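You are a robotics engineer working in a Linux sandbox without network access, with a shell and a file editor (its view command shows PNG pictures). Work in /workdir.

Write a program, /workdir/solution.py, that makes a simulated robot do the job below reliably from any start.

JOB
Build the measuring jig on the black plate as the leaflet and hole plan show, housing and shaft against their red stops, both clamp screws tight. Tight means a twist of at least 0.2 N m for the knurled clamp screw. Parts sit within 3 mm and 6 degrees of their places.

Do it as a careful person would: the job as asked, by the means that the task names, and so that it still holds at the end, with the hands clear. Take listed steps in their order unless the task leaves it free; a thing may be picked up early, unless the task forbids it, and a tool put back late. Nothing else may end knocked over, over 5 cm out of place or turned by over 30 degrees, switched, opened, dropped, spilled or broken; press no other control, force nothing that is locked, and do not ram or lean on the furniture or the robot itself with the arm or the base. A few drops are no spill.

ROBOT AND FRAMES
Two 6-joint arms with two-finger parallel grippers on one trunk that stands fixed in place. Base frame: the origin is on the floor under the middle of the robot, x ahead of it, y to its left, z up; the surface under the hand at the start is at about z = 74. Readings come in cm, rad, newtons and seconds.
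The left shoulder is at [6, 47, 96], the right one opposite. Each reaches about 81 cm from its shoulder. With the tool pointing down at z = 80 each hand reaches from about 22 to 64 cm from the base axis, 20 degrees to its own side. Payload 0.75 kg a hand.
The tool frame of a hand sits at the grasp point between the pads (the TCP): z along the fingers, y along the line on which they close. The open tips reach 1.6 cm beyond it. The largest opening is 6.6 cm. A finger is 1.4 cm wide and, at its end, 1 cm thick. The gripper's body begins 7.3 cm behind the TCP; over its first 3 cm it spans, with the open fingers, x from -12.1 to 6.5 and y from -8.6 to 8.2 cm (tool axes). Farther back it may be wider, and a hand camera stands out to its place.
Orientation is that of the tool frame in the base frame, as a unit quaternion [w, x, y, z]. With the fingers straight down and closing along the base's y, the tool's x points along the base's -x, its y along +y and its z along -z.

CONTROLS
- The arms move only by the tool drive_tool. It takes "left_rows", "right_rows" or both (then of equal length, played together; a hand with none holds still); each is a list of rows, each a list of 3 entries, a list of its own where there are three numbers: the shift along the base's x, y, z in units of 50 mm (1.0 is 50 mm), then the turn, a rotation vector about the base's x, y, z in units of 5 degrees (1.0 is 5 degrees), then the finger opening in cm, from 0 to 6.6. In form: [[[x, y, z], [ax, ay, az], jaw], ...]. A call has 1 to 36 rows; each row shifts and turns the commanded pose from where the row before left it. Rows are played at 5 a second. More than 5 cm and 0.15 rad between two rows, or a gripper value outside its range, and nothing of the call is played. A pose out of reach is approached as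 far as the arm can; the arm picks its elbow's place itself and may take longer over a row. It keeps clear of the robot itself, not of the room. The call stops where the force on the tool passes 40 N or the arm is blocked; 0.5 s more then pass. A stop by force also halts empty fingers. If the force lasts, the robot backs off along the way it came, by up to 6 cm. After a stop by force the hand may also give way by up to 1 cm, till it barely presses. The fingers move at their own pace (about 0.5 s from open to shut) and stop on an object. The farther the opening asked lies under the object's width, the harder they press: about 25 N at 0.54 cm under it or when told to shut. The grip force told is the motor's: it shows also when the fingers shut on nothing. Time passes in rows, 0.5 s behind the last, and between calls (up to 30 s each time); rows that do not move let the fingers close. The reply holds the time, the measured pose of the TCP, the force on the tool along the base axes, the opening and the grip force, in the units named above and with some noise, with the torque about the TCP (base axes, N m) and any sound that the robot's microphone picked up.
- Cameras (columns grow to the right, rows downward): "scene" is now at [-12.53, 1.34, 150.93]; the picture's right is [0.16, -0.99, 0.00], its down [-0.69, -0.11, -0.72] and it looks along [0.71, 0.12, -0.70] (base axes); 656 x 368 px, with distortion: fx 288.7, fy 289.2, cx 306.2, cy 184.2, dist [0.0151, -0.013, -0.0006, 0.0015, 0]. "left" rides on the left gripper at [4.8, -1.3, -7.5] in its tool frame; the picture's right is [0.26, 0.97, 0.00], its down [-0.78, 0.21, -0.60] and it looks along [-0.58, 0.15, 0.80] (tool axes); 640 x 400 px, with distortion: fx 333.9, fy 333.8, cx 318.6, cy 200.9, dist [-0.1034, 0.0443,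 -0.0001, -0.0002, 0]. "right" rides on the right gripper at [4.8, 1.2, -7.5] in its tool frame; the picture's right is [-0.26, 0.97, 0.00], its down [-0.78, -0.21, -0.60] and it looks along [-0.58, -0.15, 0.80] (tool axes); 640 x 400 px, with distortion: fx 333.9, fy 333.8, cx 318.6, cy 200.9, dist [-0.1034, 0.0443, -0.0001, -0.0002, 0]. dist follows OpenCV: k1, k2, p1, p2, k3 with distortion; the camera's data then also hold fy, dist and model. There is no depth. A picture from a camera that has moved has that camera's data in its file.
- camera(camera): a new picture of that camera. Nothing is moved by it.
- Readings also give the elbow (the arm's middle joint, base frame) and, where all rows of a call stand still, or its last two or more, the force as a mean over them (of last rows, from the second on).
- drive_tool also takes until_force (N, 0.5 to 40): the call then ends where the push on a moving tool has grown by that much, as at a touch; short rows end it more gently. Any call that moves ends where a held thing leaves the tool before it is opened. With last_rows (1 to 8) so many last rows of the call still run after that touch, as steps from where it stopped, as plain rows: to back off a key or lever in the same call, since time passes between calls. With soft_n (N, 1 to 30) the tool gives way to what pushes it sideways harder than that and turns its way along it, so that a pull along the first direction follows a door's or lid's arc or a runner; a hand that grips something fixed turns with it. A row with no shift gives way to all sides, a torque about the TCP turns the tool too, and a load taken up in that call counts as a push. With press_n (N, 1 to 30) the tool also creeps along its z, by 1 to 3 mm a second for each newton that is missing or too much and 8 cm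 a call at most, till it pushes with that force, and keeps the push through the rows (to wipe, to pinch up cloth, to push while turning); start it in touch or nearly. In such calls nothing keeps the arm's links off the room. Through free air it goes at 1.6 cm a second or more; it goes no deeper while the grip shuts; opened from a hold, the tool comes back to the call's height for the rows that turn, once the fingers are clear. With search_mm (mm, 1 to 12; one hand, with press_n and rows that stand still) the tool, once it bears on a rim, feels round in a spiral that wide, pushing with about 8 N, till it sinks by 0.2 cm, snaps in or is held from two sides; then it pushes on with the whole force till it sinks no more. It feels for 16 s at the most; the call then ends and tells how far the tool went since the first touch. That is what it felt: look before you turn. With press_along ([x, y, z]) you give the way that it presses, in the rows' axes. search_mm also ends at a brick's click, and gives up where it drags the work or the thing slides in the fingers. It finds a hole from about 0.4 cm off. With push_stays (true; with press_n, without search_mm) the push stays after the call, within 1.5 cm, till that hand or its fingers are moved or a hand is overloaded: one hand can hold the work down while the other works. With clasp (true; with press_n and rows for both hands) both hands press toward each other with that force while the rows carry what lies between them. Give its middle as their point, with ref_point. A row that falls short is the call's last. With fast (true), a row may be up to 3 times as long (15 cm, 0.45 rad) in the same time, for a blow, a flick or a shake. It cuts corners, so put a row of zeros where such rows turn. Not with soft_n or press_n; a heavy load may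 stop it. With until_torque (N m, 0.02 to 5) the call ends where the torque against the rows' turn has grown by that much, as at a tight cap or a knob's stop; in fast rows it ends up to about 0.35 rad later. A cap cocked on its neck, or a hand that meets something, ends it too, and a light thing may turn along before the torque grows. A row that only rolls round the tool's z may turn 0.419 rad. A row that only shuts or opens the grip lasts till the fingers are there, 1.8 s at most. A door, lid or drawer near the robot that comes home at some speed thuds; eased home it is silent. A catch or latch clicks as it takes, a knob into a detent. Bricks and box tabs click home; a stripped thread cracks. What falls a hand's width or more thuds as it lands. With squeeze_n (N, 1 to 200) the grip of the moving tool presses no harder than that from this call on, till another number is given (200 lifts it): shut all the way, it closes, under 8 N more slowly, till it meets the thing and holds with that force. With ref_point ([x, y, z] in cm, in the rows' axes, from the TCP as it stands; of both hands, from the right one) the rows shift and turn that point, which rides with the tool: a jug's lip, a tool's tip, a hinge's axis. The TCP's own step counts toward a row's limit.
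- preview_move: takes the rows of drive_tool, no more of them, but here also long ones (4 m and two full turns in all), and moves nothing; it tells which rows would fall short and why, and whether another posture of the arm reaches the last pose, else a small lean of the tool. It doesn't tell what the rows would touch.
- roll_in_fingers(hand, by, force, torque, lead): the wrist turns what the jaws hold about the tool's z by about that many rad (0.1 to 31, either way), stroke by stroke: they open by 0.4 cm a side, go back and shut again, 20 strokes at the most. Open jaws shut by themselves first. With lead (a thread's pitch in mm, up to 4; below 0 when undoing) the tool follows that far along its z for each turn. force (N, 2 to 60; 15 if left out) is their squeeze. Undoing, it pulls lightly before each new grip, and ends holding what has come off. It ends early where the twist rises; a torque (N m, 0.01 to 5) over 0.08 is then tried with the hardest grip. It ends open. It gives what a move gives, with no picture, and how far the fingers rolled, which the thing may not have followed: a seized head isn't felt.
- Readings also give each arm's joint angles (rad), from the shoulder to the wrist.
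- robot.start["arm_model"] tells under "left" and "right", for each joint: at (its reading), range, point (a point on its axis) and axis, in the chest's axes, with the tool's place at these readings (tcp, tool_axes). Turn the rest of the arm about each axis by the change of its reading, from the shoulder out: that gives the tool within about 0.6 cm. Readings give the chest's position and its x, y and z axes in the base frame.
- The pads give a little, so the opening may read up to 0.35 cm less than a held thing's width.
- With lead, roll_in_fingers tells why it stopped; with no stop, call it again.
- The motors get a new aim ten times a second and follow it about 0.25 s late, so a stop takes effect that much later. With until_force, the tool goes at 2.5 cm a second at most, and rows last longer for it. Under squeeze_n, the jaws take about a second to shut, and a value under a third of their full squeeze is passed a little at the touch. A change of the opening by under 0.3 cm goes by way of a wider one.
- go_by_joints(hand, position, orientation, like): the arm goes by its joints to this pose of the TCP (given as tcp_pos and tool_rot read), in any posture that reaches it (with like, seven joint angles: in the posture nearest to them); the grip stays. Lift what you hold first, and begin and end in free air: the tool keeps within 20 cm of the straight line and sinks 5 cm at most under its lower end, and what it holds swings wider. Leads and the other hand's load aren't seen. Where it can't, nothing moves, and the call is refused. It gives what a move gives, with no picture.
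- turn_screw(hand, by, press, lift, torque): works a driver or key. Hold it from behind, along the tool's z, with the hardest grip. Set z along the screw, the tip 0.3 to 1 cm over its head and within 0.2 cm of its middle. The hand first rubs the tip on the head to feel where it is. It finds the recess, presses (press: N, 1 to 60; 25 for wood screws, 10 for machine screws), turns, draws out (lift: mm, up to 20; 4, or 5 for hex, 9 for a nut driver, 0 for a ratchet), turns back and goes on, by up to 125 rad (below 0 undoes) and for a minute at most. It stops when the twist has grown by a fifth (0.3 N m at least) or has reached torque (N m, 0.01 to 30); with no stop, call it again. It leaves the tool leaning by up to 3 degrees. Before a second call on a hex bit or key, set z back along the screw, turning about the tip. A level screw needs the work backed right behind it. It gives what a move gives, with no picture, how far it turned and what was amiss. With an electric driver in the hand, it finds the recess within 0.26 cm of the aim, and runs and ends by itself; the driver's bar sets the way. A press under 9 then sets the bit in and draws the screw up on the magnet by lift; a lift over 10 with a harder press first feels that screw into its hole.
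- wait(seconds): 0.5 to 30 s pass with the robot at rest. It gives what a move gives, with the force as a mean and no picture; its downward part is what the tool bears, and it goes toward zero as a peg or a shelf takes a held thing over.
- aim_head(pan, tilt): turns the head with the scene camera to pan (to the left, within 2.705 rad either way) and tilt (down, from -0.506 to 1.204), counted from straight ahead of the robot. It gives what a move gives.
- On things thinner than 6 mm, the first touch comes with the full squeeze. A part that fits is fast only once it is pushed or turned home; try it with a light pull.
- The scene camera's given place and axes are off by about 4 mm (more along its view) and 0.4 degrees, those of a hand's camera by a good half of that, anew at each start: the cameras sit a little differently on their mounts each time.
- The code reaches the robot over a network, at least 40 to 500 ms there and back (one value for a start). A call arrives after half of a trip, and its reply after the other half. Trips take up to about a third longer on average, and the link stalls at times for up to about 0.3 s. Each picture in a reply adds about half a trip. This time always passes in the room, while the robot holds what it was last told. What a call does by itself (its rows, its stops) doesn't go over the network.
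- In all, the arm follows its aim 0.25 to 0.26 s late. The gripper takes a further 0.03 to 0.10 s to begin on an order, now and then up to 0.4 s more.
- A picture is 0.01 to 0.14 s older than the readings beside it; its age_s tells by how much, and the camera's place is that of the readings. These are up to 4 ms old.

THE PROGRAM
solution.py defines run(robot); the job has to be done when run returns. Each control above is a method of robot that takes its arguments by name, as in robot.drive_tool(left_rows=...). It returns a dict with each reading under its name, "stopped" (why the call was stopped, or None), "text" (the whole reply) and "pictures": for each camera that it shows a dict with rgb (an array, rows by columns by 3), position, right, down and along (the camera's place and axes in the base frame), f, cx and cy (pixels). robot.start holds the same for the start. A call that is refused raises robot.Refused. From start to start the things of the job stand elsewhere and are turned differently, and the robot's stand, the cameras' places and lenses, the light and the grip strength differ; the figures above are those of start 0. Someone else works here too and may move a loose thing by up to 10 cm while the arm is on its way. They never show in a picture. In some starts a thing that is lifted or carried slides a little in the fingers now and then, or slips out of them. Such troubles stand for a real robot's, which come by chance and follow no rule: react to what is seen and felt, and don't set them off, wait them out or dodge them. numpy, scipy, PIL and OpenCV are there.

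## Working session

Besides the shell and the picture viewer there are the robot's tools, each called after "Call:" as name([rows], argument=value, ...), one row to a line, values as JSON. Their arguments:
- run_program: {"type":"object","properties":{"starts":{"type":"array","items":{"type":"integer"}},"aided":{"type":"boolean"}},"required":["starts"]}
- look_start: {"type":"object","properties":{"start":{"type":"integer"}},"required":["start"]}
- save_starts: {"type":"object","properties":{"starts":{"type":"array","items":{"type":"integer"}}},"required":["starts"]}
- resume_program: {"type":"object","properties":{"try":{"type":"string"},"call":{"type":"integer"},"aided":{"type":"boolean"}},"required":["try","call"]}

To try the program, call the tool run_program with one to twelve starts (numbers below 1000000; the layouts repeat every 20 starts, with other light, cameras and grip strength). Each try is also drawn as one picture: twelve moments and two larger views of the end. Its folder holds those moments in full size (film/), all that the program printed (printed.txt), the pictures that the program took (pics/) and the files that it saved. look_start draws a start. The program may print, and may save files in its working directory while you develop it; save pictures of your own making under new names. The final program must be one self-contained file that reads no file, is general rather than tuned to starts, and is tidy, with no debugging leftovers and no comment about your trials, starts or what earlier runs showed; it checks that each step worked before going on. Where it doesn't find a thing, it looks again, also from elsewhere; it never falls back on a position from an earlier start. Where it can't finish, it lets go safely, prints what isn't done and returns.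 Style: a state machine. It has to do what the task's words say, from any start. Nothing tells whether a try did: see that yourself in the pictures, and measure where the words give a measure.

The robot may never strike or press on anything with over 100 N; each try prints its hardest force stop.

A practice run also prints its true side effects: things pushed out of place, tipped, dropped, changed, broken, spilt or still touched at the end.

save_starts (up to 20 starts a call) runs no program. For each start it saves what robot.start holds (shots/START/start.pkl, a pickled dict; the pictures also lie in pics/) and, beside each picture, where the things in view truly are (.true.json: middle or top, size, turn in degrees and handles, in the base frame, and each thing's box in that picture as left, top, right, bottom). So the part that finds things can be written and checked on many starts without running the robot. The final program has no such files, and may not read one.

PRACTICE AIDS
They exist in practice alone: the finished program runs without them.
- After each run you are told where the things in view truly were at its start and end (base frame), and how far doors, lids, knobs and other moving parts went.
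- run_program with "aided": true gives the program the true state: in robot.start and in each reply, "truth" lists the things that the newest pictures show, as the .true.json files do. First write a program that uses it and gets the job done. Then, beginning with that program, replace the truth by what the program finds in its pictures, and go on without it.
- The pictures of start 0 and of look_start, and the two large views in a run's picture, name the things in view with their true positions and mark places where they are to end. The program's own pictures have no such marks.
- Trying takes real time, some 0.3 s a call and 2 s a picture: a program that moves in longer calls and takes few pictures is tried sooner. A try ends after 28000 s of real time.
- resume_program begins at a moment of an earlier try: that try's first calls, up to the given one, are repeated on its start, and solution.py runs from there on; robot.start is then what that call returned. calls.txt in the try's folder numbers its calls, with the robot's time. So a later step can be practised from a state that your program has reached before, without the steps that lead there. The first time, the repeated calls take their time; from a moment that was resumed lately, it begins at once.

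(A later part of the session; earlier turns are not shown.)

Call:
run_program(starts=[0,20,17,11,8], aided=true)

```text
start 0: the program ran to its end; ended at 798 s after 565 calls; force stops 0; side effects: none; picture: runs/014_start0/film.png
truly, at the start (base frame, cm): blue rest post middle [29.5, 18.0, 75.6], turned -150.0 degrees; blue rest post middle [34.1, 18.3, 75.6], turned 170.0 degrees; blue rest post middle [32.1, 22.2, 75.6], turned 133.0 degrees; red stop pin middle [37.6, 35.0, 77.7], turned -90.0 degrees; red stop pin middle [43.2, 29.6, 77.7], turned -82.0 degrees; red stop pin middle [48.8, 40.4, 77.7], turned -74.0 degrees; red stop pin middle [54.4, 35.0, 77.7], turned -66.0 degrees; green heel post middle [34.0, 3.1, 76.5], turned -118.0 degrees; green heel post middle [40.2, 22.7, 76.5], turned 110.0 degrees; steel vee block middle [55.0, 50.3, 76.1], turned 138.0 degrees; steel vee block middle [62.9, 25.6, 76.1], turned -178.0 degrees; white reference ball middle [31.1, 12.5, 77.3], turned -119.0 degrees; aluminium bearing housing middle [40.8, -23.1, 75.4], turned -153.0 degrees; brass shaft middle [49.9, -38.1, 75.2], turned -57.0 degrees; yellow clamp strap middle [33.0, -35.6, 74.5], turned -77.0 degrees; yellow clamp strap middle [52.5, -14.1, 74.5], turned 19.0 degrees
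truly, at the end (base frame, cm): blue rest post middle [49.0, 11.0, 76.4], turned 82.0 degrees; red stop pin middle [37.6, 35.0, 77.7], turned -90.0 degrees; red stop pin middle [43.2, 29.6, 77.7], turned -82.0 degrees; red stop pin middle [48.8, 40.4, 77.7], turned -74.0 degrees; red stop pin middle [54.4, 35.0, 77.7], turned -66.0 degrees; green heel post middle [49.0, -1.0, 77.3], turned -164.0 degrees; green heel post middle [40.2, 22.7, 76.5], turned 110.0 degrees; steel vee block middle [55.0, 50.3, 76.1], turned 138.0 degrees; steel vee block middle [62.9, 25.6, 76.1], turned -178.0 degrees; white reference ball middle [31.1, 12.5, 77.3], turned -119.0 degrees; aluminium bearing housing middle [48.5, 8.2, 79.4], turned -90.0 degrees; brass shaft middle [49.9, -38.1, 75.2], turned -57.0 degrees; yellow clamp strap middle [33.0, -35.6, 74.5], turned -77.0 degrees; yellow clamp strap middle [52.5, -14.1, 74.5], turned 19.0 degrees; knurled clamp screw middle [43.4, -13.4, 74.9], turned 137.0 degrees; knurled clamp screw middle [63.6, -26.9, 74.9], turned -24.0 degrees
Setback: the housing is not well seated at the rests
Setback: the housing is not well seated at the rests
Setback: the housing is not well seated at the rests
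Setback: the housing is not well seated at the rests
Setback: the housing is not well seated at the rests
Setback: the housing is not well seated at the rests
Setback: the housing is not well seated at the rests
Setback: the housing is not well seated at the rests
Not done: housing at the rests
Not done: strap at B6
Not done: clamp screw at B6

start 20: the program ran to its end; ended at 950 s after 620 calls; force stops 0; side effects: none; picture: runs/014_start20/film.png
truly, at the start (base frame, cm): blue rest post middle [29.5, 18.0, 75.6], turned -149.0 degrees; blue rest post middle [34.1, 18.3, 75.6], turned 170.0 degrees; blue rest post middle [32.1, 22.2, 75.6], turned 133.0 degrees; red stop pin middle [37.6, 35.0, 77.7], turned -90.0 degrees; red stop pin middle [43.2, 29.6, 77.7], turned -82.0 degrees; red stop pin middle [48.8, 40.4, 77.7], turned -74.0 degrees; red stop pin middle [54.4, 35.0, 77.7], turned -66.0 degrees; green heel post middle [34.0, 3.1, 76.5], turned -118.0 degrees; green heel post middle [40.2, 22.7, 76.5], turned 110.0 degrees; steel vee block middle [55.0, 50.4, 76.1], turned 138.0 degrees; steel vee block middle [62.9, 25.6, 76.1], turned -178.0 degrees; white reference ball middle [31.1, 12.5, 77.3], turned -119.0 degrees; aluminium bearing housing middle [40.8, -23.0, 75.4], turned -153.0 degrees; brass shaft middle [49.9, -38.1, 75.2], turned -57.0 degrees; yellow clamp strap middle [33.0, -35.6, 74.5], turned -77.0 degrees; yellow clamp strap middle [52.5, -14.1, 74.5], turned 19.0 degrees
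truly, at the end (base frame, cm): blue rest post middle [29.5, 18.0, 75.6], turned -149.0 degrees; blue rest post middle [34.1, 18.3, 75.6], turned 170.0 degrees; blue rest post middle [32.1, 22.2, 75.6], turned 133.0 degrees; red stop pin middle [47.4, 49.0, 76.8], turned -66.0 degrees; red stop pin middle [46.1, 55.8, 76.8], turned -44.0 degrees; red stop pin middle [52.0, -7.0, 77.6], turned 52.0 degrees; red stop pin middle [54.4, 35.0, 77.7], turned -66.0 degrees; green heel post middle [34.0, 3.1, 76.5], turned -118.0 degrees; green heel post middle [40.2, 22.7, 76.5], turned 110.0 degrees; steel vee block middle [47.1, 63.4, 74.7], turned -72.0 degrees; steel vee block middle [62.9, 25.6, 76.1], turned -178.0 degrees; white reference ball middle [31.1, 12.5, 77.3], turned -119.0 degrees; aluminium bearing housing middle [40.8, -23.0, 75.4], turned -153.0 degrees; brass shaft middle [49.9, -38.1, 75.2], turned -57.0 degrees; yellow clamp strap middle [33.0, -35.6, 74.5], turned -77.0 degrees; yellow clamp strap middle [52.5, -14.1, 74.5], turned 19.0 degrees
Setback: the stop pin does not go in at A9
Setback: the stop pin does not go in at A9
Setback: the vee block does not go in at E7
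Setback: the vee block is not where it was
time limit

start 17: the program ran to its end; ended at 972 s after 672 calls; force stops 0; side effects: none; picture: runs/014_start17/film.png
truly, at the start (base frame, cm): blue rest post middle [42.4, 54.8, 75.6], turned 54.0 degrees; blue rest post middle [59.3, 13.2, 75.6], turned 179.0 degrees; blue rest post middle [25.3, 15.0, 75.6], turned -171.0 degrees; red stop pin middle [32.6, 40.0, 77.7], turned -90.0 degrees; red stop pin middle [38.2, 34.6, 77.7], turned -82.0 degrees; red stop pin middle [43.8, 45.4, 77.7], turned -74.0 degrees; red stop pin middle [49.4, 40.0, 77.7], turned -66.0 degrees; green heel post middle [26.5, 28.8, 76.5], turned -26.0 degrees; green heel post middle [55.2, 7.5, 76.5], turned -174.0 degrees; steel vee block middle [36.2, 53.9, 76.1], turned 97.0 degrees; steel vee block middle [26.1, 54.5, 76.1], turned 117.0 degrees; white reference ball middle [25.0, 46.3, 77.3], turned 95.0 degrees; aluminium bearing housing middle [29.0, -17.5, 75.4], turned -63.0 degrees; brass shaft middle [38.1, -39.6, 75.2], turned -104.0 degrees; yellow clamp strap middle [63.1, -6.6, 74.5], turned -105.0 degrees; yellow clamp strap middle [45.1, -19.6, 74.5], turned 82.0 degrees
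truly, at the end (base frame, cm): red stop pin middle [32.6, 40.0, 77.7], turned -90.0 degrees; red stop pin middle [38.2, 34.6, 77.7], turned -82.0 degrees; red stop pin middle [43.8, 45.4, 77.7], turned -74.0 degrees; red stop pin middle [49.4, 40.0, 77.7], turned -66.0 degrees; green heel post middle [35.0, 13.0, 77.3], turned -58.0 degrees; green heel post middle [55.2, 7.5, 76.5], turned -174.0 degrees; steel vee block middle [36.2, 53.9, 76.1], turned 97.0 degrees; steel vee block middle [26.1, 54.5, 76.1], turned 117.0 degrees; white reference ball middle [25.0, 46.3, 77.3], turned 95.0 degrees; aluminium bearing housing middle [43.6, 13.3, 79.4], turned -90.0 degrees; brass shaft middle [38.1, -39.6, 75.2], turned -104.0 degrees; yellow clamp strap middle [63.1, -6.6, 74.5], turned -105.0 degrees; yellow clamp strap middle [45.1, -19.6, 74.5], turned 82.0 degrees; knurled clamp screw middle [42.2, -11.4, 74.9], turned -114.0 degrees; knurled clamp screw middle [48.6, -20.0, 74.9], turned 145.0 degrees; leaflet middle [63.4, 42.5, 87.3], turned -95.0 degrees
Setback: the rest post does not go in at B3
Setback: the rest post is not where it was
Setback: the housing is not well seated at the rests
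Setback: the housing is not well seated at the rests
Setback: the housing is not well seated at the rests
Setback: the housing is not well seated at the rests
Setback: the housing is not well seated at the rests
time limit

start 11: the program ran to its end; ended at 743 s after 414 calls; force stops 0; side effects: none; picture: runs/014_start11/film.png
truly, at the start (base frame, cm): blue rest post middle [54.4, 36.3, 75.6], turned -65.0 degrees; blue rest post middle [58.9, 45.2, 75.6], turned 167.0 degrees; blue rest post middle [24.4, 58.3, 75.6], turned -69.0 degrees; red stop pin middle [32.6, 50.0, 77.7], turned -90.0 degrees; red stop pin middle [38.2, 44.6, 77.7], turned -82.0 degrees; red stop pin middle [43.8, 55.4, 77.7], turned -74.0 degrees; red stop pin middle [49.4, 50.0, 77.7], turned -66.0 degrees; green heel post middle [50.1, 29.9, 76.5], turned 31.0 degrees; green heel post middle [29.1, 20.9, 76.5], turned -7.0 degrees; steel vee block middle [28.9, 53.1, 76.1], turned -59.0 degrees; steel vee block middle [56.3, 23.7, 76.1], turned 79.0 degrees; white reference ball middle [24.1, 30.3, 77.3], turned 69.0 degrees; aluminium bearing housing middle [32.5, -11.4, 75.4], turned -2.0 degrees; brass shaft middle [51.1, -24.9, 75.2], turned -81.0 degrees; yellow clamp strap middle [25.3, -0.7, 74.5], turned -71.0 degrees; yellow clamp strap middle [43.9, -3.7, 74.5], turned -20.0 degrees
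truly, at the end (base frame, cm): red stop pin middle [32.6, 50.0, 77.7], turned -90.0 degrees; red stop pin middle [41.0, 29.0, 77.6], turned -170.0 degrees; red stop pin middle [47.2, 20.0, 77.6], turned -169.0 degrees; green heel post middle [50.1, 29.9, 76.5], turned 31.0 degrees; green heel post middle [29.1, 20.9, 76.5], turned -7.0 degrees; steel vee block middle [28.9, 53.1, 76.1], turned -59.0 degrees; steel vee block middle [56.3, 23.7, 76.1], turned 79.0 degrees; white reference ball middle [24.1, 30.3, 77.3], turned 69.0 degrees; aluminium bearing housing middle [43.3, 23.0, 79.4], turned -90.0 degrees; brass shaft middle [51.1, -24.9, 75.2], turned -81.0 degrees; yellow clamp strap middle [25.3, -0.7, 74.5], turned -71.0 degrees; yellow clamp strap middle [43.9, -3.7, 74.5], turned -20.0 degrees; knurled clamp screw middle [56.4, 2.3, 74.9], turned 56.0 degrees; knurled clamp screw middle [53.1, -16.9, 74.9], turned 53.0 degrees; leaflet middle [72.1, 47.8, 87.3], turned -88.0 degrees

start 8: the program ran to its end; ended at 883 s after 457 calls; force stops 0; side effects: none; picture: runs/014_start8/film.png
truly, at the start (base frame, cm): blue rest post middle [62.7, 28.0, 75.6], turned 132.0 degrees; blue rest post middle [31.1, 43.7, 75.6], turned 9.0 degrees; blue rest post middle [29.7, 12.3, 75.6], turned 79.0 degrees; red stop pin middle [37.6, 35.0, 77.7], turned -90.0 degrees; red stop pin middle [43.2, 29.6, 77.7], turned -82.0 degrees; red stop pin middle [48.8, 40.4, 77.7], turned -74.0 degrees; red stop pin middle [54.4, 35.0, 77.7], turned -66.0 degrees; green heel post middle [58.2, 44.2, 76.5], turned -116.0 degrees; green heel post middle [30.9, 16.7, 76.5], turned -98.0 degrees; steel vee block middle [48.9, 20.7, 76.7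], turned -151.0 degrees; steel vee block middle [58.0, 18.8, 76.1], turned 121.0 degrees; white reference ball middle [32.1, 28.9, 77.3], turned -94.0 degrees; aluminium bearing housing middle [43.7, -22.4, 75.4], turned 116.0 degrees; brass shaft middle [55.8, -33.4, 75.2], turned 40.0 degrees; yellow clamp strap middle [63.1, 13.4, 74.5], turned 94.0 degrees; yellow clamp strap middle [32.3, -10.1, 74.5], turned 139.0 degrees
truly, at the end (base frame, cm): blue rest post middle [62.7, 28.0, 75.6], turned 132.0 degrees; blue rest post middle [31.1, 43.7, 75.6], turned 9.0 degrees; blue rest post middle [29.7, 12.3, 75.6], turned 79.0 degrees; red stop pin middle [52.1, -7.0, 77.6], turned 92.0 degrees; red stop pin middle [43.2, 29.6, 77.7], turned -82.0 degrees; red stop pin middle [48.8, 40.4, 77.7], turned -74.0 degrees; red stop pin middle [54.4, 35.0, 77.7], turned -66.0 degrees; green heel post middle [49.0, -1.0, 77.3], turned -51.0 degrees; green heel post middle [40.0, 8.0, 77.3], turned -113.0 degrees; steel vee block middle [49.0, -7.0, 76.9], turned 90.0 degrees; steel vee block middle [43.0, -7.0, 76.9], turned 90.0 degrees; white reference ball middle [40.0, 17.0, 78.1], turned -146.0 degrees; aluminium bearing housing middle [43.7, -22.4, 75.4], turned 116.0 degrees; brass shaft middle [46.5, -7.0, 79.0], turned -90.0 degrees; yellow clamp strap middle [63.1, 13.4, 74.5], turned 94.0 degrees; yellow clamp strap middle [32.3, -10.1, 74.5], turned 139.0 degrees
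```

```bash
cd /workdir; sed -n 1,62p runs/014_start0/log.txt | cut -c1-190
```

```text
[prepare] call 0 pic 0 sim 0 real 0 cpu 2 
   !! 10 None {'left_mean force': [-8.08, 5.99, -0.21], 'right_mean force': [-0.56, 0.46, 2.16]}
   !! 13 None {'left_mean force': [-8.18, 10.09, -1.81], 'right_mean force': [-1.26, 0.41, 1.57]}
   !! 16 None {'left_mean force': [-3.71, 2.28, 1.31], 'right_mean force': [-1.42, 0.17, 1.37]}
   !! 19 None {'left_mean force': [5.13, -11.36, -0.75], 'right_mean force': [-0.83, 0.15, 0.93]}
   !! 22 None {'left_mean force': [5.03, -8.01, -1.27], 'right_mean force': [-0.72, 0.37, 1.01]}
   !! 26 None {'left_mean force': [5.19, 0.16, -1.16], 'right_mean force': [-11.02, -10.14, -1.04]}
   !! 29 None {'left_mean force': [4.13, 0.17, -1.45], 'right_mean force': [7.26, 9.6, -1.31]}
   !! 32 None {'left_mean force': [2.47, 0.18, -1.24], 'right_mean force': [-7.03, -15.85, -1.63]}
   !! 35 None {'left_mean force': [2.39, 0.09, -1.11], 'right_mean force': [4.85, 9.78, -1.09]}
   !! 38 None {'left_mean force': [1.85, 0.02, -0.2], 'right_mean force': [-11.09, -10.41, -1.64]}
[survey] call 39 pic 11 sim 74 real 89 cpu 12 
   !! 43 None {'left_mean force': [-5.47, -1.42, 0.47], 'right_mean force': [5.99, 0.49, -0.83]}
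   !! 46 None {'left_mean force': [-9.46, -3.18, -0.56], 'right_mean force': [4.3, 0.18, -0.95]}
   !! 49 None {'left_mean force': [8.99, -2.99, -1.11], 'right_mean force': [3.04, 0.26, -1.23]}
   !! 52 None {'left_mean force': [-5.44, 1.88, 0.79], 'right_mean force': [3.22, -0.05, -1.15]}
   !! 55 None {'left_mean force': [4.82, -3.78, -1.33], 'right_mean force': [2.47, 0.13, -0.63]}
   !! 59 None {'left_mean force': [1.61, -0.74, -3.97], 'right_mean force': [-6.67, -1.0, 0.62]}
   !! 62 None {'left_mean force': [1.88, -0.19, -3.06], 'right_mean force': [1.96, -0.14, 2.15]}
   !! 65 None {'left_mean force': [2.7, -0.38, -2.06], 'right_mean force': [-11.49, -2.42, -0.08]}
   !! 68 None {'left_mean force': [2.48, -0.22, -1.52], 'right_mean force': [-8.37, -4.72, -1.38]}
   !! 71 None {'left_mean force': [2.35, 0.07, -1.29], 'right_mean force': [6.18, 5.11, -0.79]}
search 0 20 [] []
[choose] call 72 pic 22 sim 139 real 206 cpu 37 
[fetch] call 72 pic 22 sim 139 real 211 cpu 41 rest post [-16.55  12.99  -0.41] > B3 left cost 0.2 lean 1d w1.8
   !! 75 None {'left_mean force': [-3.81, 5.4, 0.61], 'right_mean force': [5.83, 0.34, -0.76]}
   locate ['0.88 12'] plumb 0.88 [ 0.11 -0.05 -0.11 -0.75 -0.56 -0.  ] [-16.55  12.99  -0.82]
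   locate ['0.88 24'] plumb 0.87 [-0.14  0.14  0.06  0.   -0.   -0.  ] [-16.56  13.    -0.82]
    edge want [ 0.87 -0.96 -3.35] left [ 0.17 -1.01  0.97 -0.   -0.22 -0.2 ] F [-1.4, 3.0, 2.9] dq [-2.5  -3.16  1.02  3.2  -3.36 -1.45] True
    edge want [ 0.17 -1.01  0.97] left [-0.13  0.1   0.84  0.25  0.04  0.31] F [0.8, -1.4, -1.8] dq [-0.66  0.93 -1.08  1.67  2.16 -7.22] True
   locate ['0.88 36'] plumb 0.87 [ 0.02  0.11 -0.1   0.01 -0.01 -0.  ] [-16.56  13.01  -0.83]
   !! 84 None {'left_mean force': [2.2, -2.09, -0.43], 'right_mean force': [3.69, 0.06, -1.21]}
   grip [ 1.1  -0.   -0.84 -0.    0.17 -0.  ] 1.67 1.8
    edge want [-0.03  0.04 10.  ] left [-1.24  1.24 -1.34  0.43  0.3   0.17] F [2.7, -5.4, -4.9] dq [-0.93  3.2   0.8   1.    3.94 -4.64] False
    edge want [-1.24  1.24 10.  ] left [-0.14 -0.29  0.1   0.25  0.13  0.19] F [1.3, -2.0, -5.0] dq [-0.81  0.19 -0.77  0.18  1.34 -3.73] False
    truth [-16.5  13.   -0.4] yaw -150.0 tilt 0 est-true [-0.59  0.12 -0.26]
[put] call 86 pic 25 sim 186 real 255 cpu 41 lean 0c
   trim 17 [ 0.21 -0.38  0.13  0.11 -0.02 -0.04]
   in hand 0.88 0.88 10.9 [ 0.15 -0.02  0.04 -0.05  0.34 -0.  ] 1.67
    edge want [ 1.64  1.04 -5.27] left [ 0.92 -0.01  2.92  0.15  0.17  0.07] F [-1.7, 1.7, 2.1] dq [ 0.71 -2.8  -4.81  0.99  6.45 -1.18] True
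    edge want [ 0.92 -0.01  2.92] left [-0.02  0.67 -1.27  0.27  0.4   0.07] F [9.9, -8.7, -2.9] dq [ 1.3   0.61  3.3  -1.07 -3.28  0.49] True
    edge want [-0.02  0.67 -1.27] left [-0.29  0.83 -2.55  0.5   0.51  0.07] F [1.0, -0.3, -1.8] dq [ 0.38  4.72 -4.79  1.02  6.16 -1.29] True
    edge want [-0.29  0.83 -2.55] left [-0.86  0.88 -0.03  0.61  0.63  0.07] F [2.7, -1.7, 2.7] dq [-0.14  1.49 -2.92  0.85  8.24 -1.51] True
    edge want [-0.86  0.88 -0.03] left [ 1.23 -1.15  0.3   0.04  0.17  0.18] F [-6.2, 5.2, -2.2] dq [ 0.54 -0.59  0.14 -1.75 -6.87 -1.79] True
    edge want [ 1.23 -1.15  0.3 ] left [-0.49 -0.55  0.14  0.26  0.51 -0.16] F [-1.6, 2.7, -0.4] dq [-0.31  0.05  0.38 -2.53 -0.46  3.8 ] True
    edge want [-0.49 -0.55  0.14] left [-0.59 -0.45  0.04  0.26  0.51 -0.16] F [0.5, -0.7, -0.8] dq [-0.54 -0.43  1.2  -1.91 -0.65  2.61] True
    edge want [-0.59 -0.45 -3.  ] left [-0.17 -0.39  0.73  0.37  0.63  0.06] F [-2.5, 2.0, 2.4] dq [-0.06  3.49 -9.54 -1.67 10.39 -0.9 ] False
    edge want [-0.17 -0.39 -3.  ] left [-0.27 -0.97 -1.3   0.26  0.63  0.05] F [0.3, 0.0, 2.6] dq [-0.22  2.71 -0.72 -3.66 -3.09  0.28] False
    edge want [-0.27 -0.97 -3.  ] left [ 0.18 -1.24  1.49  0.15  0.4   0.17] F [-1.0, 0.2, 2.4] dq [-0.67 -3.77  2.19 -2.14 -3.86 -2.71] False
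    edge want [ 0.18 -1.24 -3.03] left [-0.3  -0.7   0.19  0.26  0.51  0.16] F [-0.8, 0.6, 2.1] dq [-0.38 -0.04 -0.64 -2.42  0.04 -1.9 ] False
    edge want [-0.3 -0.7 -3. ] left [-0.1  -0.81 -1.39  0.26  0.51  0.16] F [-2.1, 3.0, 6.4] dq [-0.3   3.66 -2.28 -2.46 -1.86 -1.75] False
    edge want [-0.1  -0.81 -3.  ] left [-0.2  -0.81 -2.9   0.26  0.51  0.16] F [-3.9, 3.6, 9.0] dq [-0.44  4.94  0.58 -2.45 -6.98 -1.87] False
    edge want [-0.2  -0.81 -4.2 ] left [-0.2  -0.72 -4.2   0.26  0.51  0.16] F [-4.6, 3.6, 9.5] dq [-0.3   7.31  0.53 -2.48 -8.81 -1.7 ] False
    edge want [-0.2  -0.72 -5.4 ] left [-0.47 -0.55 -5.28  0.37  0.63  0.16] F [-1.5, 1.5, 13.3] dq [-0.49 10.93 -2.83 -2.24 -5.79 -1.98] False
   pressed [0. 0.] 0.00 [0.47 0.55]
   !! 107 None {'left_mean force': [7.14, -6.55, 0.06], 'right_mean force': [1.44, -0.08, -0.68]}
   trim 20 [-0.27 -0.37 -0.14 -0.02  0.04 -0.01]
   confirm 0.88 12.0 [ 0.04 -0.01  0.19  0.29 -0.11 -0.  ]
    truth [3.  6.  0.4] yaw 84.0 tilt 0 est-true [ 0.03 -0.03  0.19]
[choose] call 109 pic 27 sim 218 real 307 cpu 42 
[fetch] call 109 pic 27 sim 218 real 309 cpu 44 rest post [-11.93  13.34  -0.4 ] > B5 left cost 0.7 lean 10c w1.8
   locate ['0.90 12'] plumb 0.90 [ 0.3  -0.7  -0.39 -2.36 -1.02 -0.  ] [-11.91  13.28  -0.84]
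```

```bash
cd /workdir && for s in 0 20 17 11 8; do echo == $s; grep -E 'fetch|pressed|confirm|SETB|laid' runs/014_start$s/log.txt | sed -E 's/call ([0-9]+) pic [0-9]+ sim [0-9]+ real [0-9]+ cpu [0-9]+/\1/; s/ +/ /g' | awk '/pressed/{printf "%s", " p" $(NF-4) $(NF-3); next} {print}' | cut -c1-150 | head -38; done
```

```text
== 0
[fetch] 72 rest post [-16.55 12.99 -0.41] > B3 left cost 0.2 lean 1d w1.8
 p[0.0.] confirm 0.88 12.0 [ 0.04 -0.01 0.19 0.29 -0.11 -0. ]
[fetch] 109 rest post [-11.93 13.34 -0.4 ] > B5 left cost 0.7 lean 10c w1.8
 p0.]1.02 p0.]1.04 p]1.08 p]-0.01 confirm 0.89 12.1 [-0.01 0.02 0.42 0.09 0.21 -0. ]
[fetch] 185 rest post [-13.98 17.25 -0.44] > C4 left cost 0.2 lean 1d w1.8
 p0.]1.22 p[0.0.] confirm 0.89 12.0 [ 0.01 0.05 0.6 0.07 -0.19 -0. ]
[fetch] 230 heel post [-12.02 -1.86 0.47] > B7 right cost 0.7 lean 23c w1.6
 p0.]0.93 p[0.0.] p]1.07 p0.] confirm 0.91 10.9 [ 0.07 0.07 0.29 0.2 -0.41 0. ]
[fetch] 311 housing [ -5.17 -28.02 -0.64] > the rests right cost 3.6 lean 40d w3.5
 laid 0.02 [ 0.07 0. 0.25 0.12 -0.12 -0.55]
 confirm 0.25 28.0 [-0.61 4.28 0.14 0.48 -0.07 0.28]
SETBACK the housing is not well seated at the rests
[fetch] 344 housing [2.75 3.61 3.4 ] > the rests left cost 0.2 lean 11d w3.5
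 laid 0.02 [ 0.25 -2.55 0.19 0.02 -0.12 -0.03]
 confirm 0.82 46.1 [ 3.84 1.85 -0.05 0.15 0.44 -0.02]
SETBACK the housing is not well seated at the rests
[fetch] 378 housing [2.51 3.18 3.38] > the rests left cost 0.2 lean 11d w3.5
 laid -0.02 [ 0.52 -2.01 -0.16 0.17 -0.01 0.17]
 confirm 0.85 46.8 [ 2.09 2.71 -0.13 0.11 0.67 -0.13]
SETBACK the housing is not well seated at the rests
[fetch] 408 housing [2.33 3.27 3.38] > the rests left cost 0.2 lean 11d w3.5
 laid -0.02 [-0.01 -3.24 -0.24 0.18 0.37 -0.08]
 confirm 0.88 46.8 [ 3.2 1.86 -0.2 0.02 0.93 -0.18]
SETBACK the housing is not well seated at the rests
[fetch] 445 housing [2.43 3.19 3.39] > the rests left cost 0.2 lean 11d w3.5
 laid 0.02 [-0.25 -2.2 0.18 -0.22 -0.43 0.02]
 confirm 0.91 46.8 [ 3.08 2.27 -0.11 0.12 0.47 -0.04]
SETBACK the housing is not well seated at the rests
[fetch] 478 housing [2.42 3.23 3.38] > the rests left cost 0.2 lean 11d w3.5
 laid 0.00 [-0.04 -2.69 0.01 -0.21 -0.35 0.18]
 confirm 0.89 46.8 [ 2.11 2.09 -0.07 0.19 0.43 0.24]
SETBACK the housing is not well seated at the rests
[fetch] 507 housing [2.33 3.21 3.38] > the rests left cost 0.2 lean 11d w3.5
 laid -0.01 [-0.88 -2.23 -0.06 -0.2 -0.1 -0.03]
 confirm 0.92 46.8 [ 2.84 2.46 -0.12 0.1 0.49 -0.02]
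SETBACK the housing is not well seated at the rests
[fetch] 536 housing [2.39 3.25 3.38] > the rests left cost 0.2 lean 11d w3.5
 laid 0.00 [ 0.15 -2.44 0.02 -0.33 -0.34 0.03]
== 20
[fetch] 72 stop pin [-2.83 24.68 1.7 ] > A9 left cost 3.4 lean 39d w1.2
 p0.]1.19 p0.]1.20 p]1.23 p]1.62 p0.18]1.26 p-0.18]1.25 p]1.23 p]2.10SETBACK the stop pin does not go in at A9
 laid -0.01 [ 0. 0.08 -0.08 0.39 -0.89 -0.08]
[fetch] 213 stop pin [-8.42 30.07 1.68] > A9 left cost 3.4 lean 40d w1.2
 p0.]1.19 p0.]1.22 p]1.23 p]1.15 p0.18]1.23 p-0.18]1.29 p]1.26 p]1.30SETBACK the stop pin does not go in at A9
 laid -0.01 [ 0.63 0.55 -0.09 0.12 0.16 0.02]
[fetch] 350 stop pin [ 2.8 35.49 1.72] > A9 left cost 3.5 lean 39d w1.2
 p1.14[ p0.]1.19 p]1.37 p]1.16 p1.25[ p0.-0.18] p]1.27 p]0.10 confirm 0.90 8.5 [ 0.21 -0.04 0.24 -0.17 -0.62 0. ]
[fetch] 482 vee block [ 8.94 45.48 0.12] > E7 left cost 6.0 lean 11d w1.4
 p0.]0.92 p0.]0.90 p]0.88 p]0.88 p0.18]0.88 p-0.18]0.87 p]0.85 p0.86[SETBACK the vee block does not go in at E7
 laid -0.38 [ 1.26 0.6 -3.77 0.12 -0.03 0.05]
 locate ['0.18 12'] locate ['0.06 11', '0.01 10', '0.18 7', '0.12 12'] SETBACK the vee block is not where it was
== 17
[fetch] 73 rest post [ 1.4 44.83 -0.42] > B3 left cost 0.1 lean 1c w1.8
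 p0.]1.26 p[0.0.] p]1.33 p]1.35 p0.18]1.32 p-0.18]1.13 p]1.32 p]1.29SETBACK the rest post does not go in at B3
 laid -0.08 [ 1.81 1.18 -0.82 -0.11 0.16 0.13]
[fetch] 190 rest post [-15.71 5.04 -0.36] > B3 left cost 0.1 lean 1d w1.8
 p[0.0.] p[0.0.] p]1.23 p]1.21 p0.18]1.23 p-0.18]0.04 confirm 0.84 12.0 [ 0.02 0.04 0.23 0.06 -0.01 -0. ]
[fetch] 282 rest post [18.38 3.23 -0.44] > B5 left cost 1.7 lean 22d w1.8
 p0.]1.13 p0.]1.05 p]1.15 p]1.01 p0.18]1.05 p-0.18]0.04 confirm 0.81 10.1 [ 0. -0. 1.13 -0.11 -0.08 0. ]
[fetch] 369 rest post [-0.73 57.94 -0.44] > C4 left cost 0.1 lean 0c w1.8
 locate ['0.18 12'] locate ['0.04 12', '0.00 12', '0.53 12', '0.11 10'] SETBACK the rest post is not where it was
[fetch] 381 rest post [10.41 57.54 -1.19] > the mat left cost 9.9 lean 1c w1.8
 laid -0.14 [ 1.39 0.85 -1.37 0.2 -0.6 -0.15]
[fetch] 408 rest post [ 0.62 59.5 -1.18] > C4 left cost 4.2 lean 45c w1.8
 p0.]1.14 p[0.0.] p]1.14 p0.] confirm 0.86 12.0 [-0.03 -0.04 0.49 -0.05 0.29 -0. ]
[fetch] 480 heel post [-14.5 18.75 0.52] > E4 left cost 0.2 lean 11d w1.6
 p[0.0.] confirm 0.95 9.1 [ 0.03 0.01 1.34 -0.11 -0.01 0. ]
[fetch] 512 housing [-12.04 -27.53 -0.64] > the rests left cost 2.0 lean 34d w3.5
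 laid -0.04 [-1.02 -1.79 -0.38 -0.56 -0.63 0.7 ]
 confirm 0.85 40.3 [ 3.47 1.86 0.01 -0.14 0.34 0.81]
SETBACK the housing is not well seated at the rests
[fetch] 544 housing [2.47 3.34 3.43] > the rests left cost 0.0 lean 0c w3.5
 laid 0.12 [-0.96 -2.1 1.24 -0.56 -0.47 -0.04]
 confirm 0.42 42.6 [ 0.63 3.16 0.08 0.75 -0.34 0.42]
SETBACK the housing is not well seated at the rests
[fetch] 578 housing [2.57 3.43 3.45] > the rests left cost 0.0 lean 0c w3.5
 laid 0.03 [-0.74 -2.16 0.33 0.08 0.08 -0. ]
 confirm 0.45 41.5 [ 1.43 1.43 0.01 0.74 -0.1 0.12]
SETBACK the housing is not well seated at the rests
[fetch] 611 housing [2.56 3.26 3.44] > the rests left cost 0.0 lean 0c w3.5
 laid 0.06 [ 0.21 -1.33 0.64 0.34 0.01 -0.07]
 confirm 0.43 39.9 [-1.13 2.31 0.11 0.72 -0.58 0.46]
SETBACK the housing is not well seated at the rests
[fetch] 639 housing [2.62 3.33 3.44] > the rests left cost 0.0 lean 0c w3.5
 laid 0.04 [ 0.04 -2.01 0.44 0.24 -0.06 -0.04]
 confirm 0.44 40.1 [-0.85 2.07 0.05 0.67 -0.4 0.54]
SETBACK the housing is not well seated at the rests
== 11
[fetch] 99 stop pin [ 2.79 35.4 1.68] > A3 left cost 0.0 lean 1c w1.2
 p0.]1.17 p0.]1.15 p]-0.08 confirm 0.86 8.6 [-0.07 0.15 -0.41 0.5 0.3 0. ]
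[fetch] 156 stop pin [ 8.4 29.99 1.67] > A5 left cost 0.0 lean 0d w1.2
 p0.]1.16 p[0.0.] p]-0.02 confirm 0.91 8.6 [-0.08 -0.06 -0.19 -0.13 0.41 -0. ]
[fetch] 225 stop pin [-2.82 24.58 1.65] > C2 left cost 0.1 lean 0d w1.2
 p[0.0.] confirm 0.91 8.6 [ 0.11 -0.06 -0.36 -0.33 -0.21 0. ]
[fetch] 260 rest post [13.38 16.29 -0.4 ] > B3 left cost 0.2 lean 1d w1.8
 p0.]-0.02 confirm 0.89 12.0 [ 0.02 -0.02 0.51 0.06 0.1 -0. ]
[fetch] 292 rest post [17.98 25.17 -0.38] > B5 left cost 0.1 lean 2d w1.8
 p0.]1.22 p[0.0.] p]0.03 confirm 0.88 12.0 [ 0.03 0.01 0. 0.35 -0.15 0. ]
[fetch] 342 rest post [-16.55 38.31 -0.41] > C4 left cost 0.6 lean 11d w1.8
 p[0.0.] confirm 0.81 11.5 [ 0.02 0.02 -0.04 0.12 0.28 -0. ]
[fetch] 378 housing [ -8.52 -31.48 -0.63] > the rests left cost 0.7 lean 23c w3.5
 laid 0.06 [-0.41 -2.5 0.63 -0.18 -0.12 0.06]
 confirm 0.93 31.2 [ 1.92 -0.14 0.06 0.48 -0.13 -0.75]
== 8
[fetch] 72 reference ball [-13.95 24.07 1.24] > E1 left cost 2.1 lean 34d w1.8
 p0.]-0.13 confirm 0.94 10.2 [-0. 0.06 -0.74 0.17 0.15 0. ]
[fetch] 107 stop pin [-8.52 30.11 1.63] > A9 left cost 3.5 lean 39d w1.2
 p0.]1.12 p[0.0.] p]1.20 p0.] confirm 0.90 7.8 [ 0.16 -0.08 0.41 -0.28 -0.51 0. ]
[fetch] 192 vee block [ 2.92 15.76 0.67] > E7 left cost 5.8 lean 11c w2.8
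 p0.]0.01[fetch] 224 vee block [-5.97 -6.05 0.85] > B9 right cost 0.5 lean 11d w2.8
 p0.]-0.04 confirm 0.93 12.5 [-0.05 -0.02 0.08 -0.06 0.25 -0.52]
[fetch] 271 vee block [12.06 13.85 0.08] > D9 left cost 2.4 lean 23d w1.4
 p[0.0.] p[0.0.] p-0.03[ confirm 0.85 12.1 [-0.06 -0.01 0.26 -0.24 0.18 -1.12]
[fetch] 337 shaft [ 9.89 -38.46 -0.85] > the vees right cost 0.5 lean 1d w2.4
 laid -0.04 [-0.73 1. -0.35 1.03 -0.99 -0.06]
 confirm 0.92 21.5 [ 1.41 0.17 -0.08 0. -0.65 -0.24]
[fetch] 375 heel post [12.1 39.33 0.49] > B7 left cost 1.2 lean 22c w1.6
 p0.]-0.02 confirm 0.90 11.2 [ 0.11 -0.04 0.21 -0.18 -0.46 0. ]
[fetch] 421 heel post [-15.18 11.8 0.41] > E4 left cost 0.0 lean 1d w1.6
 p0.]-0.04 confirm 0.92 9.9 [-0.01 0.02 -0.34 -0.06 -0.06 -0. ]
```

```bash
cd /workdir && cat > lg.sh <<'E'
#!/bin/bash
# lg.sh run_start fromcall nlines
awk -v c="call $2 " 'index($0,c){f=1} f' /workdir/runs/$1/log.txt | grep -v 'mean force' | sed -E 's/ +/ /g; s/\[ /[/g; s/ \]/]/g; s/edge want/e/' | head -${3:-60} | cut -c1-${4:-170}
E
chmod +x lg.sh; ./lg.sh 014_start20 72 200 | sed -n '10,72p'; echo; ./lg.sh 014_start20 482 200 | sed -n '12,50p'
```

```text
 truth [-2.8 24.6 1.7] yaw -82.0 tilt 0 est-true [-0.52 0.68 -0.5]
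[put] call 85 pic 25 sim 208 real 286 cpu 46 lean 39d
 no rings 2
 in hand 0.96 0.96 6.4 [0.15 -0.05 -0.11 -0.05 0.06 -0.05] 1.07
 e [0.27 1.48 -11.78] left [-0.69 -2.11 1.07 -0.4 -0.56 0.14] F [-9.1, 12.1, 2.8] dq [-3.64 -0.21 -0.4 7.62 -3.4 -9.75] True
 e [-0.69 -2.11 1.07] left [-0.57 1. -0.02 0.05 0.1 -0.04] F [1.0, 0.0, -2.4] dq [2.07 -1.88 1.07 -12.38 4.05 13.46] True
 e [-0.57 1. -0.02] left [-0.46 -2.18 -2. -0.7 -0.28 -0.64] F [-5.1, 9.5, 0.0] dq [-0.47 1.6 9.38 1.69 -21.94 -0.97] True
 e [-0.46 -2.18 -2.] left [0.13 0.25 -2.86 -0.24 -0.38 -0.2] F [-3.5, 3.8, 0.1] dq [0.18 0.27 1.23 1.47 -1.21 -0.58] True
 e [0.13 0.25 -2.86] left [-0.43 0.5 0.71 -0.11 -0.13 -0.07] F [-4.6, 6.7, 1.8] dq [-0.17 0.13 -5.02 -4.7 9.61 5.79] True
 e [-0.43 0.5 0.71] left [-0.73 -0.47 1.01 -0.32 -0.23 -0.27] F [1.3, -0.2, -1.9] dq [-1.45 -1.84 4.23 2.69 -3.25 -1.36] True
 e [-0.73 -0.47 1.01] left [-1.07 -1.71 0.38 -0.53 -0.21 -0.73] F [-6.2, 8.3, 0.1] dq [-0.96 0.23 2.4 -4.98 -7.99 8.79] True
 e [-1.07 -1.71 -3.] left [-0.74 0.21 -0.27 -0.32 -0.23 -0.27] F [-1.6, 2.4, 3.6] dq [-1.32 -2.04 4.9 3.77 -0.94 -3.39] False
 e [-0.74 0.21 -3.] left [-0.96 0.61 -3.01 -0.18 -0.11 -0.22] F [-7.8, 11.1, 5.4] dq [-0.54 5.13 -2.74 -2.43 3.69 2.96] False
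 e [-0.96 0.61 -4.2] left [-1.25 1.61 -4.2 -0.07 0.01 -0.06] F [-1.1, 2.3, 5.0] dq [-0.25 3.56 3.72 0. 1.5 -1.84] False
 e [-1.25 1.61 -5.4] left [-1.73 2.04 -5.42 -0.09 0.09 -0.35] F [-5.7, 7.8, 5.8] dq [1.02 1.84 10.29 -5.12 -3.76 5.36] False
 pressed [0. 0.] 1.19 [1.73 -2.04]
 no rings 1
 in hand 0.96 0.96 6.4 [0.07 -0.02 -0.14 -0.01 -0.03 -0.01] 1.07
 e [-5.13 3.84 0.29] left [-0.29 2.07 -5.54 -1.09 -0.53 -0.58] F [-2.8, 4.8, -1.9] dq [1.1 2.41 11.95 4.43 -8.48 -6.49] False
 e [-0.29 2.07 -7.46] left [1.49 2.24 2.7 -1.44 -1.31 -0.47] F [-9.1, 12.5, 0.8] dq [2. -14.21 21.86 11.16 -9.61 -8.13] True
 e [0.02 0.04 -3.] left [-0.76 0.65 -3.4 0.29 0.14 -0.35] F [-4.5, 6.2, 1.8] dq [-0.09 3.34 3.4 -0.03 -3.38 4.07] False
 e [-0.76 0.65 -4.2] left [-1.89 0.86 -4.45 0.52 0.47 -0.44] F [1.1, -2.3, 1.9] dq [-0.38 6.92 -4.14 -10.33 6.65 14.66] False
 e [-1.89 0.86 -5.4] left [-0.58 0.61 -2.95 0.21 0.16 -0.14] F [0.1, 1.5, 1.4] dq [-0.91 3.41 2.36 4.77 -1.72 -4.05] False
 e [-0.58 0.61 -3.] left [-0.32 0.7 -2.5 0.15 0.21 0.09] F [-8.3, 12.8, 3.0] dq [0.04 4.73 -2.95 -0.71 3.15 -1.24] False
 e [-0.32 0.7 -4.2] left [-1.24 2.1 -4.09 0.43 0.25 0.06] F [-0.8, -1.5, 2.9] dq [0.08 0.13 10.81 2.69 -2.87 -2.81] False
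 e [-1.24 2.1 -5.4] left [-1.74 2.13 -5.41 0.54 0.23 -0.26] F [-5.4, 7.8, 4.1] dq [-0.24 4.46 4.5 -2.27 2.57 6.74] False
 pressed [0. 0.] 1.20 [1.74 -2.13]
 no rings 2
 in hand 0.96 0.96 6.4 [0.05 -0.03 -0.13 -0. -0. -0.] 1.07
 e [-3.99 2.86 2.85] left [-0.91 -2.23 4.32 -0.67 -0.33 -0.4] F [3.1, -4.2, -3.9] dq [-3.16 -0.64 -13.78 -5.75 13.68 5.94] False
 e [-0.2 -3.89 2.32] left [-1.96 1.21 -2.91 0.5 0.31 -0.03] F [7.6, -10.6, -3.0] dq [-1.7 1.02 3.94 -0.52 4.74 1.23] True
 e [-1.96 1.21 -2.91] left [-1.48 0.31 -1.49 0.23 0.12 -0.11] F [2.8, -3.3, 0.6] dq [-1.84 0.35 2.43 0.6 2.48 0.11] True
 e [-1.48 0.31 -1.49] left [-0.81 -1.29 -0.67 -0.07 -0.18 -0.17] F [2.5, -3.2, -1.6] dq [-2.3 1.65 -2.83 1.41 0.14 -0.53] True
 e [-0.81 -1.29 -0.67] left [-0.38 -0.48 -1.55 -0.11 -0.18 -0.06] F [-5.2, 7.7, -0.4] dq [-0.54 -0.82 4.86 1.8 -6.38 -2.51] True
 e [-0.38 -0.48 -1.55] left [-0.65 0.82 -3.16 0.13 0.02 0.13] F [-4.5, 7.6, -0.5] dq [0.16 1.67 -0.21 -2.87 3.61 0.82] True
 e [-0.65 0.82 -3.16] left [0.03 1.18 -1.65 0.24 -0.12 0.07] F [-0.7, 0.9, 1.8] dq [0.01 2.55 -0.96 2.88 3.78 -0.07] True
 e [0.03 1.18 -1.65] left [-0.52 -1.78 -0.48 -0.29 -0.17 -0.27] F [7.4, -11.5, -1.2] dq [-0.32 0.33 -2.21 -7.11 -3.72 7.03] True
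 e [-0.52 -1.78 -3.] left [-0.34 -0.15 -1.3 0.13 -0.08 0.02] F [-5.0, 8.5, 3.2] dq [-1.37 4.34 -4.91 2.4 3.55 -1.12] False
 e [-0.34 -0.15 -3.] left [-1. 0.76 -1.49 0.14 -0.09 0.03] F [-8.3, 13.4, 3.4] dq [-0.85 -4.52 14.36 6.11 -8.43 -6.2] False
 e [-1. 0.76 -3.] left [-1.07 1.01 -2.99 -0.07 -0.19 -0.16] F [-9.1, 13.7, 2.0] dq [-0.27 -2.79 15.4 4.66 -10.69 -4.1] False
 e [-1.07 1.01 -4.2] left [-1.56 1.44 -4.11 -0.15 -0.06 -0.21] F [-8.9, 13.4, 4.3] dq [-0.13 1.13 8.53 -1.23 -2.57 0.44] False
 e [-1.56 1.44 -5.4] left [-2.27 1.87 -5.51 -0.11 0.08 -0.19] F [-8.8, 14.7, 4.2] dq [-0.82 4.27 4.8 -2.89 3.25 0.65] False
 pressed [0.18 0.] 1.23 [2.27 -1.87]
 no rings 1
 in hand 0.96 0.96 6.4 [0.07 -0.03 -0.1 -0.01 0.04 -0.] 1.07
 e [-3.86 2.61 4.32] left [1.2 0.57 -0.62 -1.17 -0.74 -0.48] F [-1.0, 2.1, -3.9] dq [1.96 -1.4 6.25 2.54 -8.08 -2.2] False
 e [-0.43 3.77 -2.9] left [-3.92 -1.49 -2.35 -1.89 -1.37 -0.88] F [-8.1, 11.9, 2.2] dq [-7.08 -5.94 20.87 11.72 -13.18 -15.66] True
 e [0.99 3.05 1.28] left [-0.32 2.57 -3.11 -0.03 -0.03 -0.19] F [-6.5, 8.8, 0.3] dq [1.05 1.51 12.79 7.29 -7.56 -4.93] True
 e [-0.32 2.57 -3.11] left [-1.62 1.57 -1.2 -0.53 -0.17 -0.58] F [-9.0, 13.9, 2.4] dq [0.93 -11.07 25.09 -1.26 -13.07 1.45] True
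 e [-1.62 1.57 -1.2] left [-4.96 4.23 -13.19 -0.33 0.34 -0.67] F [-6.8, 11.4, 0.6] dq [-0.47 0.68 35.45 -0.77 -16.54 -5.88] True
 e [0.28 -0.25 -3.] left [-0.93 1.54 -5.01 0.75 0.33 -0.11] F [-8.2, 12.5, 2.1] dq [-0.43 7.4 -1.35 0.55 3.59 4.06] False
 e [-0.93 1.54 -4.2] left [-1.11 1.64 -4.2 0.75 0.33 -0.11] F [-1.5, 2.4, 0.5] dq [-0.55 4.33 2.23 1.16 2.7 3.03] False
 e [-1.11 1.64 -5.4] left [-1.22 1.44 -5.2 0.75 0.33 -0.11] F [-1.7, 2.4, 1.8] dq [-0.82 7.51 -1.18 0.38 3.85 3.65] False
 pressed [-0.18 0.] 1.62 [1.22 -1.44]
 no rings 2
 in hand 0.95 0.95 6.4 [0.1 0.02 -0.12 -0.03 -0.19 -0.02] 1.07
 e [-5.22 7.82 -6.75] left [-2.2 2.65 -6.82 -0.17 -0.23 -0.18] F [-9.0, 13.8, 1.8] dq [-2.01 3.46 10.79 7.41 1.3 -9.48] False
 e [0.34 1.87 -13.01] left [-0.57 2.4 -6. -0.1 -0.36 -0.13] F [-7.9, 12.1, 2.4] dq [0.63 3.23 11.52 6.24 -6.51 -4.39] True
 e [-0.57 2.4 -6.] left [-1.42 3.31 -5.2 0.07 -0.29 -0.21] F [-8.7, 12.7, 2.3] dq [0.01 1.63 9.31 3.16 3.56 0.64] True
 e [-1.42 3.31 -5.2] left [-1.3 2.95 -4.78 -0.34 -0.46 -0.21] F [-1.7, 2.9, 1.0] dq [-0.22 -0.93 14.63 6.67 -2.33 -6.23] True
 e [-1.3 2.95 -4.78] left [-2.57 0.16 -5.22 -0.9 -0.35 -0.67] F [-8.6, 13.5, 1.9] dq [-0.85 4.83 3.75 -8.6 -2.34 6.82] True
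 e [-2.57 0.16 -5.22] left [-1.64 1.24 -4.6 -0.76 -0.54 -0.86] F [-7.0, 10.4, 2.7] dq [-0.3 2.65 6.97 -2.25 -2.54 6.61] True
 e [-1.64 1.24 -4.6] left [-1.64 1.44 -4. -0.76 -0.54 -0.86] F [0.0, -0.6, 2.3] dq [-0.51 3.58 2.22 -3.21 3.59 7.65] True

 truth [9. 45.4 0.1] yaw 138.0 tilt 0 est-true [2.91 -0.71 -2.1]
[put] call 497 pic 65 sim 781 real 1210 cpu 75 lean 11d
 trim 9 [0.17 -0.09 0.04 -0.02 -0.06 0.01]
 in hand 0.80 0.80 9.8 [-0.03 0.39 0.1 -0.01 0.39 0.16] 1.37
 e [-2.9 -1.85 -6.34] left [-0.51 -3.26 2.34 -0.41 -0.29 0.09] F [-6.2, 7.7, 1.3] dq [-4.12 -2.05 -2.85 -1.09 -4.04 -3.24] True
 e [-0.51 -3.26 2.34] left [-0.54 0.27 0.8 0.25 0.04 0.04] F [1.4, 0.0, -2.8] dq [-1.17 -1.73 -0.44 3.72 4.06 -4.4] True
 e [-0.54 0.27 -3.] left [-0.38 -0.22 0.6 -0. -0.06 -0.03] F [-3.6, 5.4, 1.1] dq [-0.71 -2.19 2.41 -0.53 -1.59 0.9] False
 e [-0.38 -0.22 -3.] left [-0.5 0.06 -1.37 -0.01 0.1 -0.07] F [-1.7, 3.4, 3.5] dq [0.07 3.04 -1.15 -2.13 0.96 2.22] False
 e [-0.5 0.06 -3.] left [-0.6 0.06 -2.9 -0.01 0.1 -0.07] F [-3.3, 4.9, 4.0] dq [-0.46 5.12 0.4 -1.88 -3.32 2.12] False
 e [-0.6 0.06 -4.2] left [-0.84 0.43 -4.22 0.08 0.02 -0.05] F [-4.2, 5.2, 4.6] dq [-1.31 6.22 2.64 0.55 -6.42 0.54] False
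 e [-0.84 0.43 -5.4] left [-1.24 0.94 -5.68 0.25 0.19 0.] F [-4.2, 6.0, 5.3] dq [-0.87 10.63 -1.74 0.69 -0.45 -0.88] False
 pressed [0. 0.] 0.92 [1.24 -0.94]
 trim 8 [-0.18 -0.16 -0. 0.05 -0.04 0.02]
 in hand 0.82 0.82 11.8 [-0.24 0.02 0.04 0.01 -0.64 0.07] 1.37
 e [-2.05 1.28 5.24] left [1.64 -3.51 4.22 -1.51 -0.81 0.01] F [0.7, 0.5, -4.7] dq [0.15 -3.35 -5.71 -7.11 -3.7 7.54] False
 e [1.64 -3.51 5.05] left [0.14 -0.44 2. -0.68 -0.47 0.12] F [6.0, -7.6, -4.2] dq [-0.89 -4.07 0.77 2.29 0.08 -3.35] True
 e [0.14 -0.44 -3.] left [-0.09 -0.3 -0.41 -0.76 -0.57 -0.03] F [-7.0, 8.1, 1.2] dq [-0.35 -0.82 3.83 -1.99 -5.89 4.95] False
 e [-0.09 -0.3 -3.] left [0.31 -0.3 -1.5 -0.76 -0.57 -0.03] F [-4.9, 6.7, 1.4] dq [0.12 3.92 -2.11 -0.79 -1.93 3.98] False
 e [0.31 -0.3 -3.] left [-0.21 0.7 -3.18 -0.6 -0.39 0.1] F [-1.4, 2.0, 1.7] dq [0.55 4.84 1.8 -1.39 -4.04 2.51] False
 e [-0.21 0.7 -4.2] left [-0.25 0.98 -4.11 -0.5 -0.48 0.04] F [-3.2, 3.4, 3.5] dq [0.09 6.78 0.77 1.12 -3.46 2.49] False
 e [-0.25 0.98 -5.4] left [-1. 1.76 -5.4 -0.25 -0.35 0.34] F [-3.0, 4.4, 4.3] dq [-0.87 8.13 1.66 4.58 -2.06 -6.13] False
 pressed [0. 0.] 0.90 [1. -1.76]
 trim 8 [0.32 0.09 -0.04 -0.06 0.06 -0.02]
 in hand 0.83 0.83 9.8 [0.07 0.03 0.04 0.01 0.28 0.11] 1.37
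 e [-1.9 2.84 5.03] left [2.08 -1.61 0.36 -0.83 -1.16 0.13] F [8.9, -9.1, -4.1] dq [0.31 4.3 -9.16 2.22 -0.68 4.3] False
 e [0.79 -0.35 1.36] left [0.09 0.17 1.22 -0.75 -0.68 0.53] F [4.4, -4.1, -1.7] dq [0.85 1. -1.68 -1.09 2.19 -4.04] True
 e [0.09 0.17 -3.] left [0.57 0.13 -2.33 -0.83 -0.97 0.25] F [-3.1, 3.7, 1.6] dq [-0.35 3. 2.66 2. -8.35 1.52] False
 e [0.57 0.13 -4.2] left [0.63 -0.89 -0.23 -1.36 -0.65 0.18] F [-5.6, 7.8, 1.6] dq [2.8 2.04 -1.26 -10.77 -2.87 10.34] False
 e [0.63 -0.89 -3.] left [0.18 -0.43 -2.58 -1.27 -0.58 0.08] F [-6.5, 9.6, 4.3] dq [1.26 5. 0.69 -6.79 -6.66 7.52] False
 e [0.18 -0.43 -4.2] left [-0.68 0.52 -4.26 -1.04 -0.34 0.04] F [-3.7, 5.8, 3.8] dq [1.38 8.14 -0.48 -6.49 -2.02 6.96] False
 e [-0.68 0.52 -5.4] left [-0.79 0.73 -5.4 -1.02 -0.33 0.12] F [-5.7, 5.8, 6.0] dq [1.27 9.3 1.42 -6.6 -5.13 6.18] False
 pressed [0.18 0.] 0.88 [0.79 -0.73]
 trim 6 [-0.04 -0.14 0.06 0.04 -0.01 -0.01]
 in hand 0.81 0.81 9.8 [0.05 0.02 0.02 0.03 0.2 0.04] 1.37
 e [-0.62 1.05 4.77] left [1.27 -2.3 1.66 -1.84 -1.27 0.18] F [-0.7, 0.2, -4.0] dq [0.37 -1.57 -0.52 -5.93 -8.46 7.86] False
 e [0.58 -1.47 0.95] left [0.45 -1.38 0.67 -0.28 -0.05 0.04] F [-1.6, 2.9, -2.0] dq [-0.12 1.01 -0.95 -3.86 -5.06 1.21] True
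 e [0.45 -1.38 0.67] left [-0.14 1.39 -0.01 0.39 0.11 0.02] F [5.5, -6.2, -1.5] dq [0.04 -0.53 0.42 5.61 4.39 -4.86] True
 e [-0.14 1.39 -0.01] left [0.76 -1.16 0.44 -0.27 -0.19 0.23] F [-2.4, 3.2, -2.1] dq [0.14 -0.59 2.59 -3.62 -9.36 0.47] True
 e [0.76 -1.16 0.44] left [0.16 -0.99 -0.02 -0.29 -0.1 -0.28] F [-0.6, 1.3, -1.8] dq [0.57 0.98 -0.14 -6.07 -3.61 10.18] True
```

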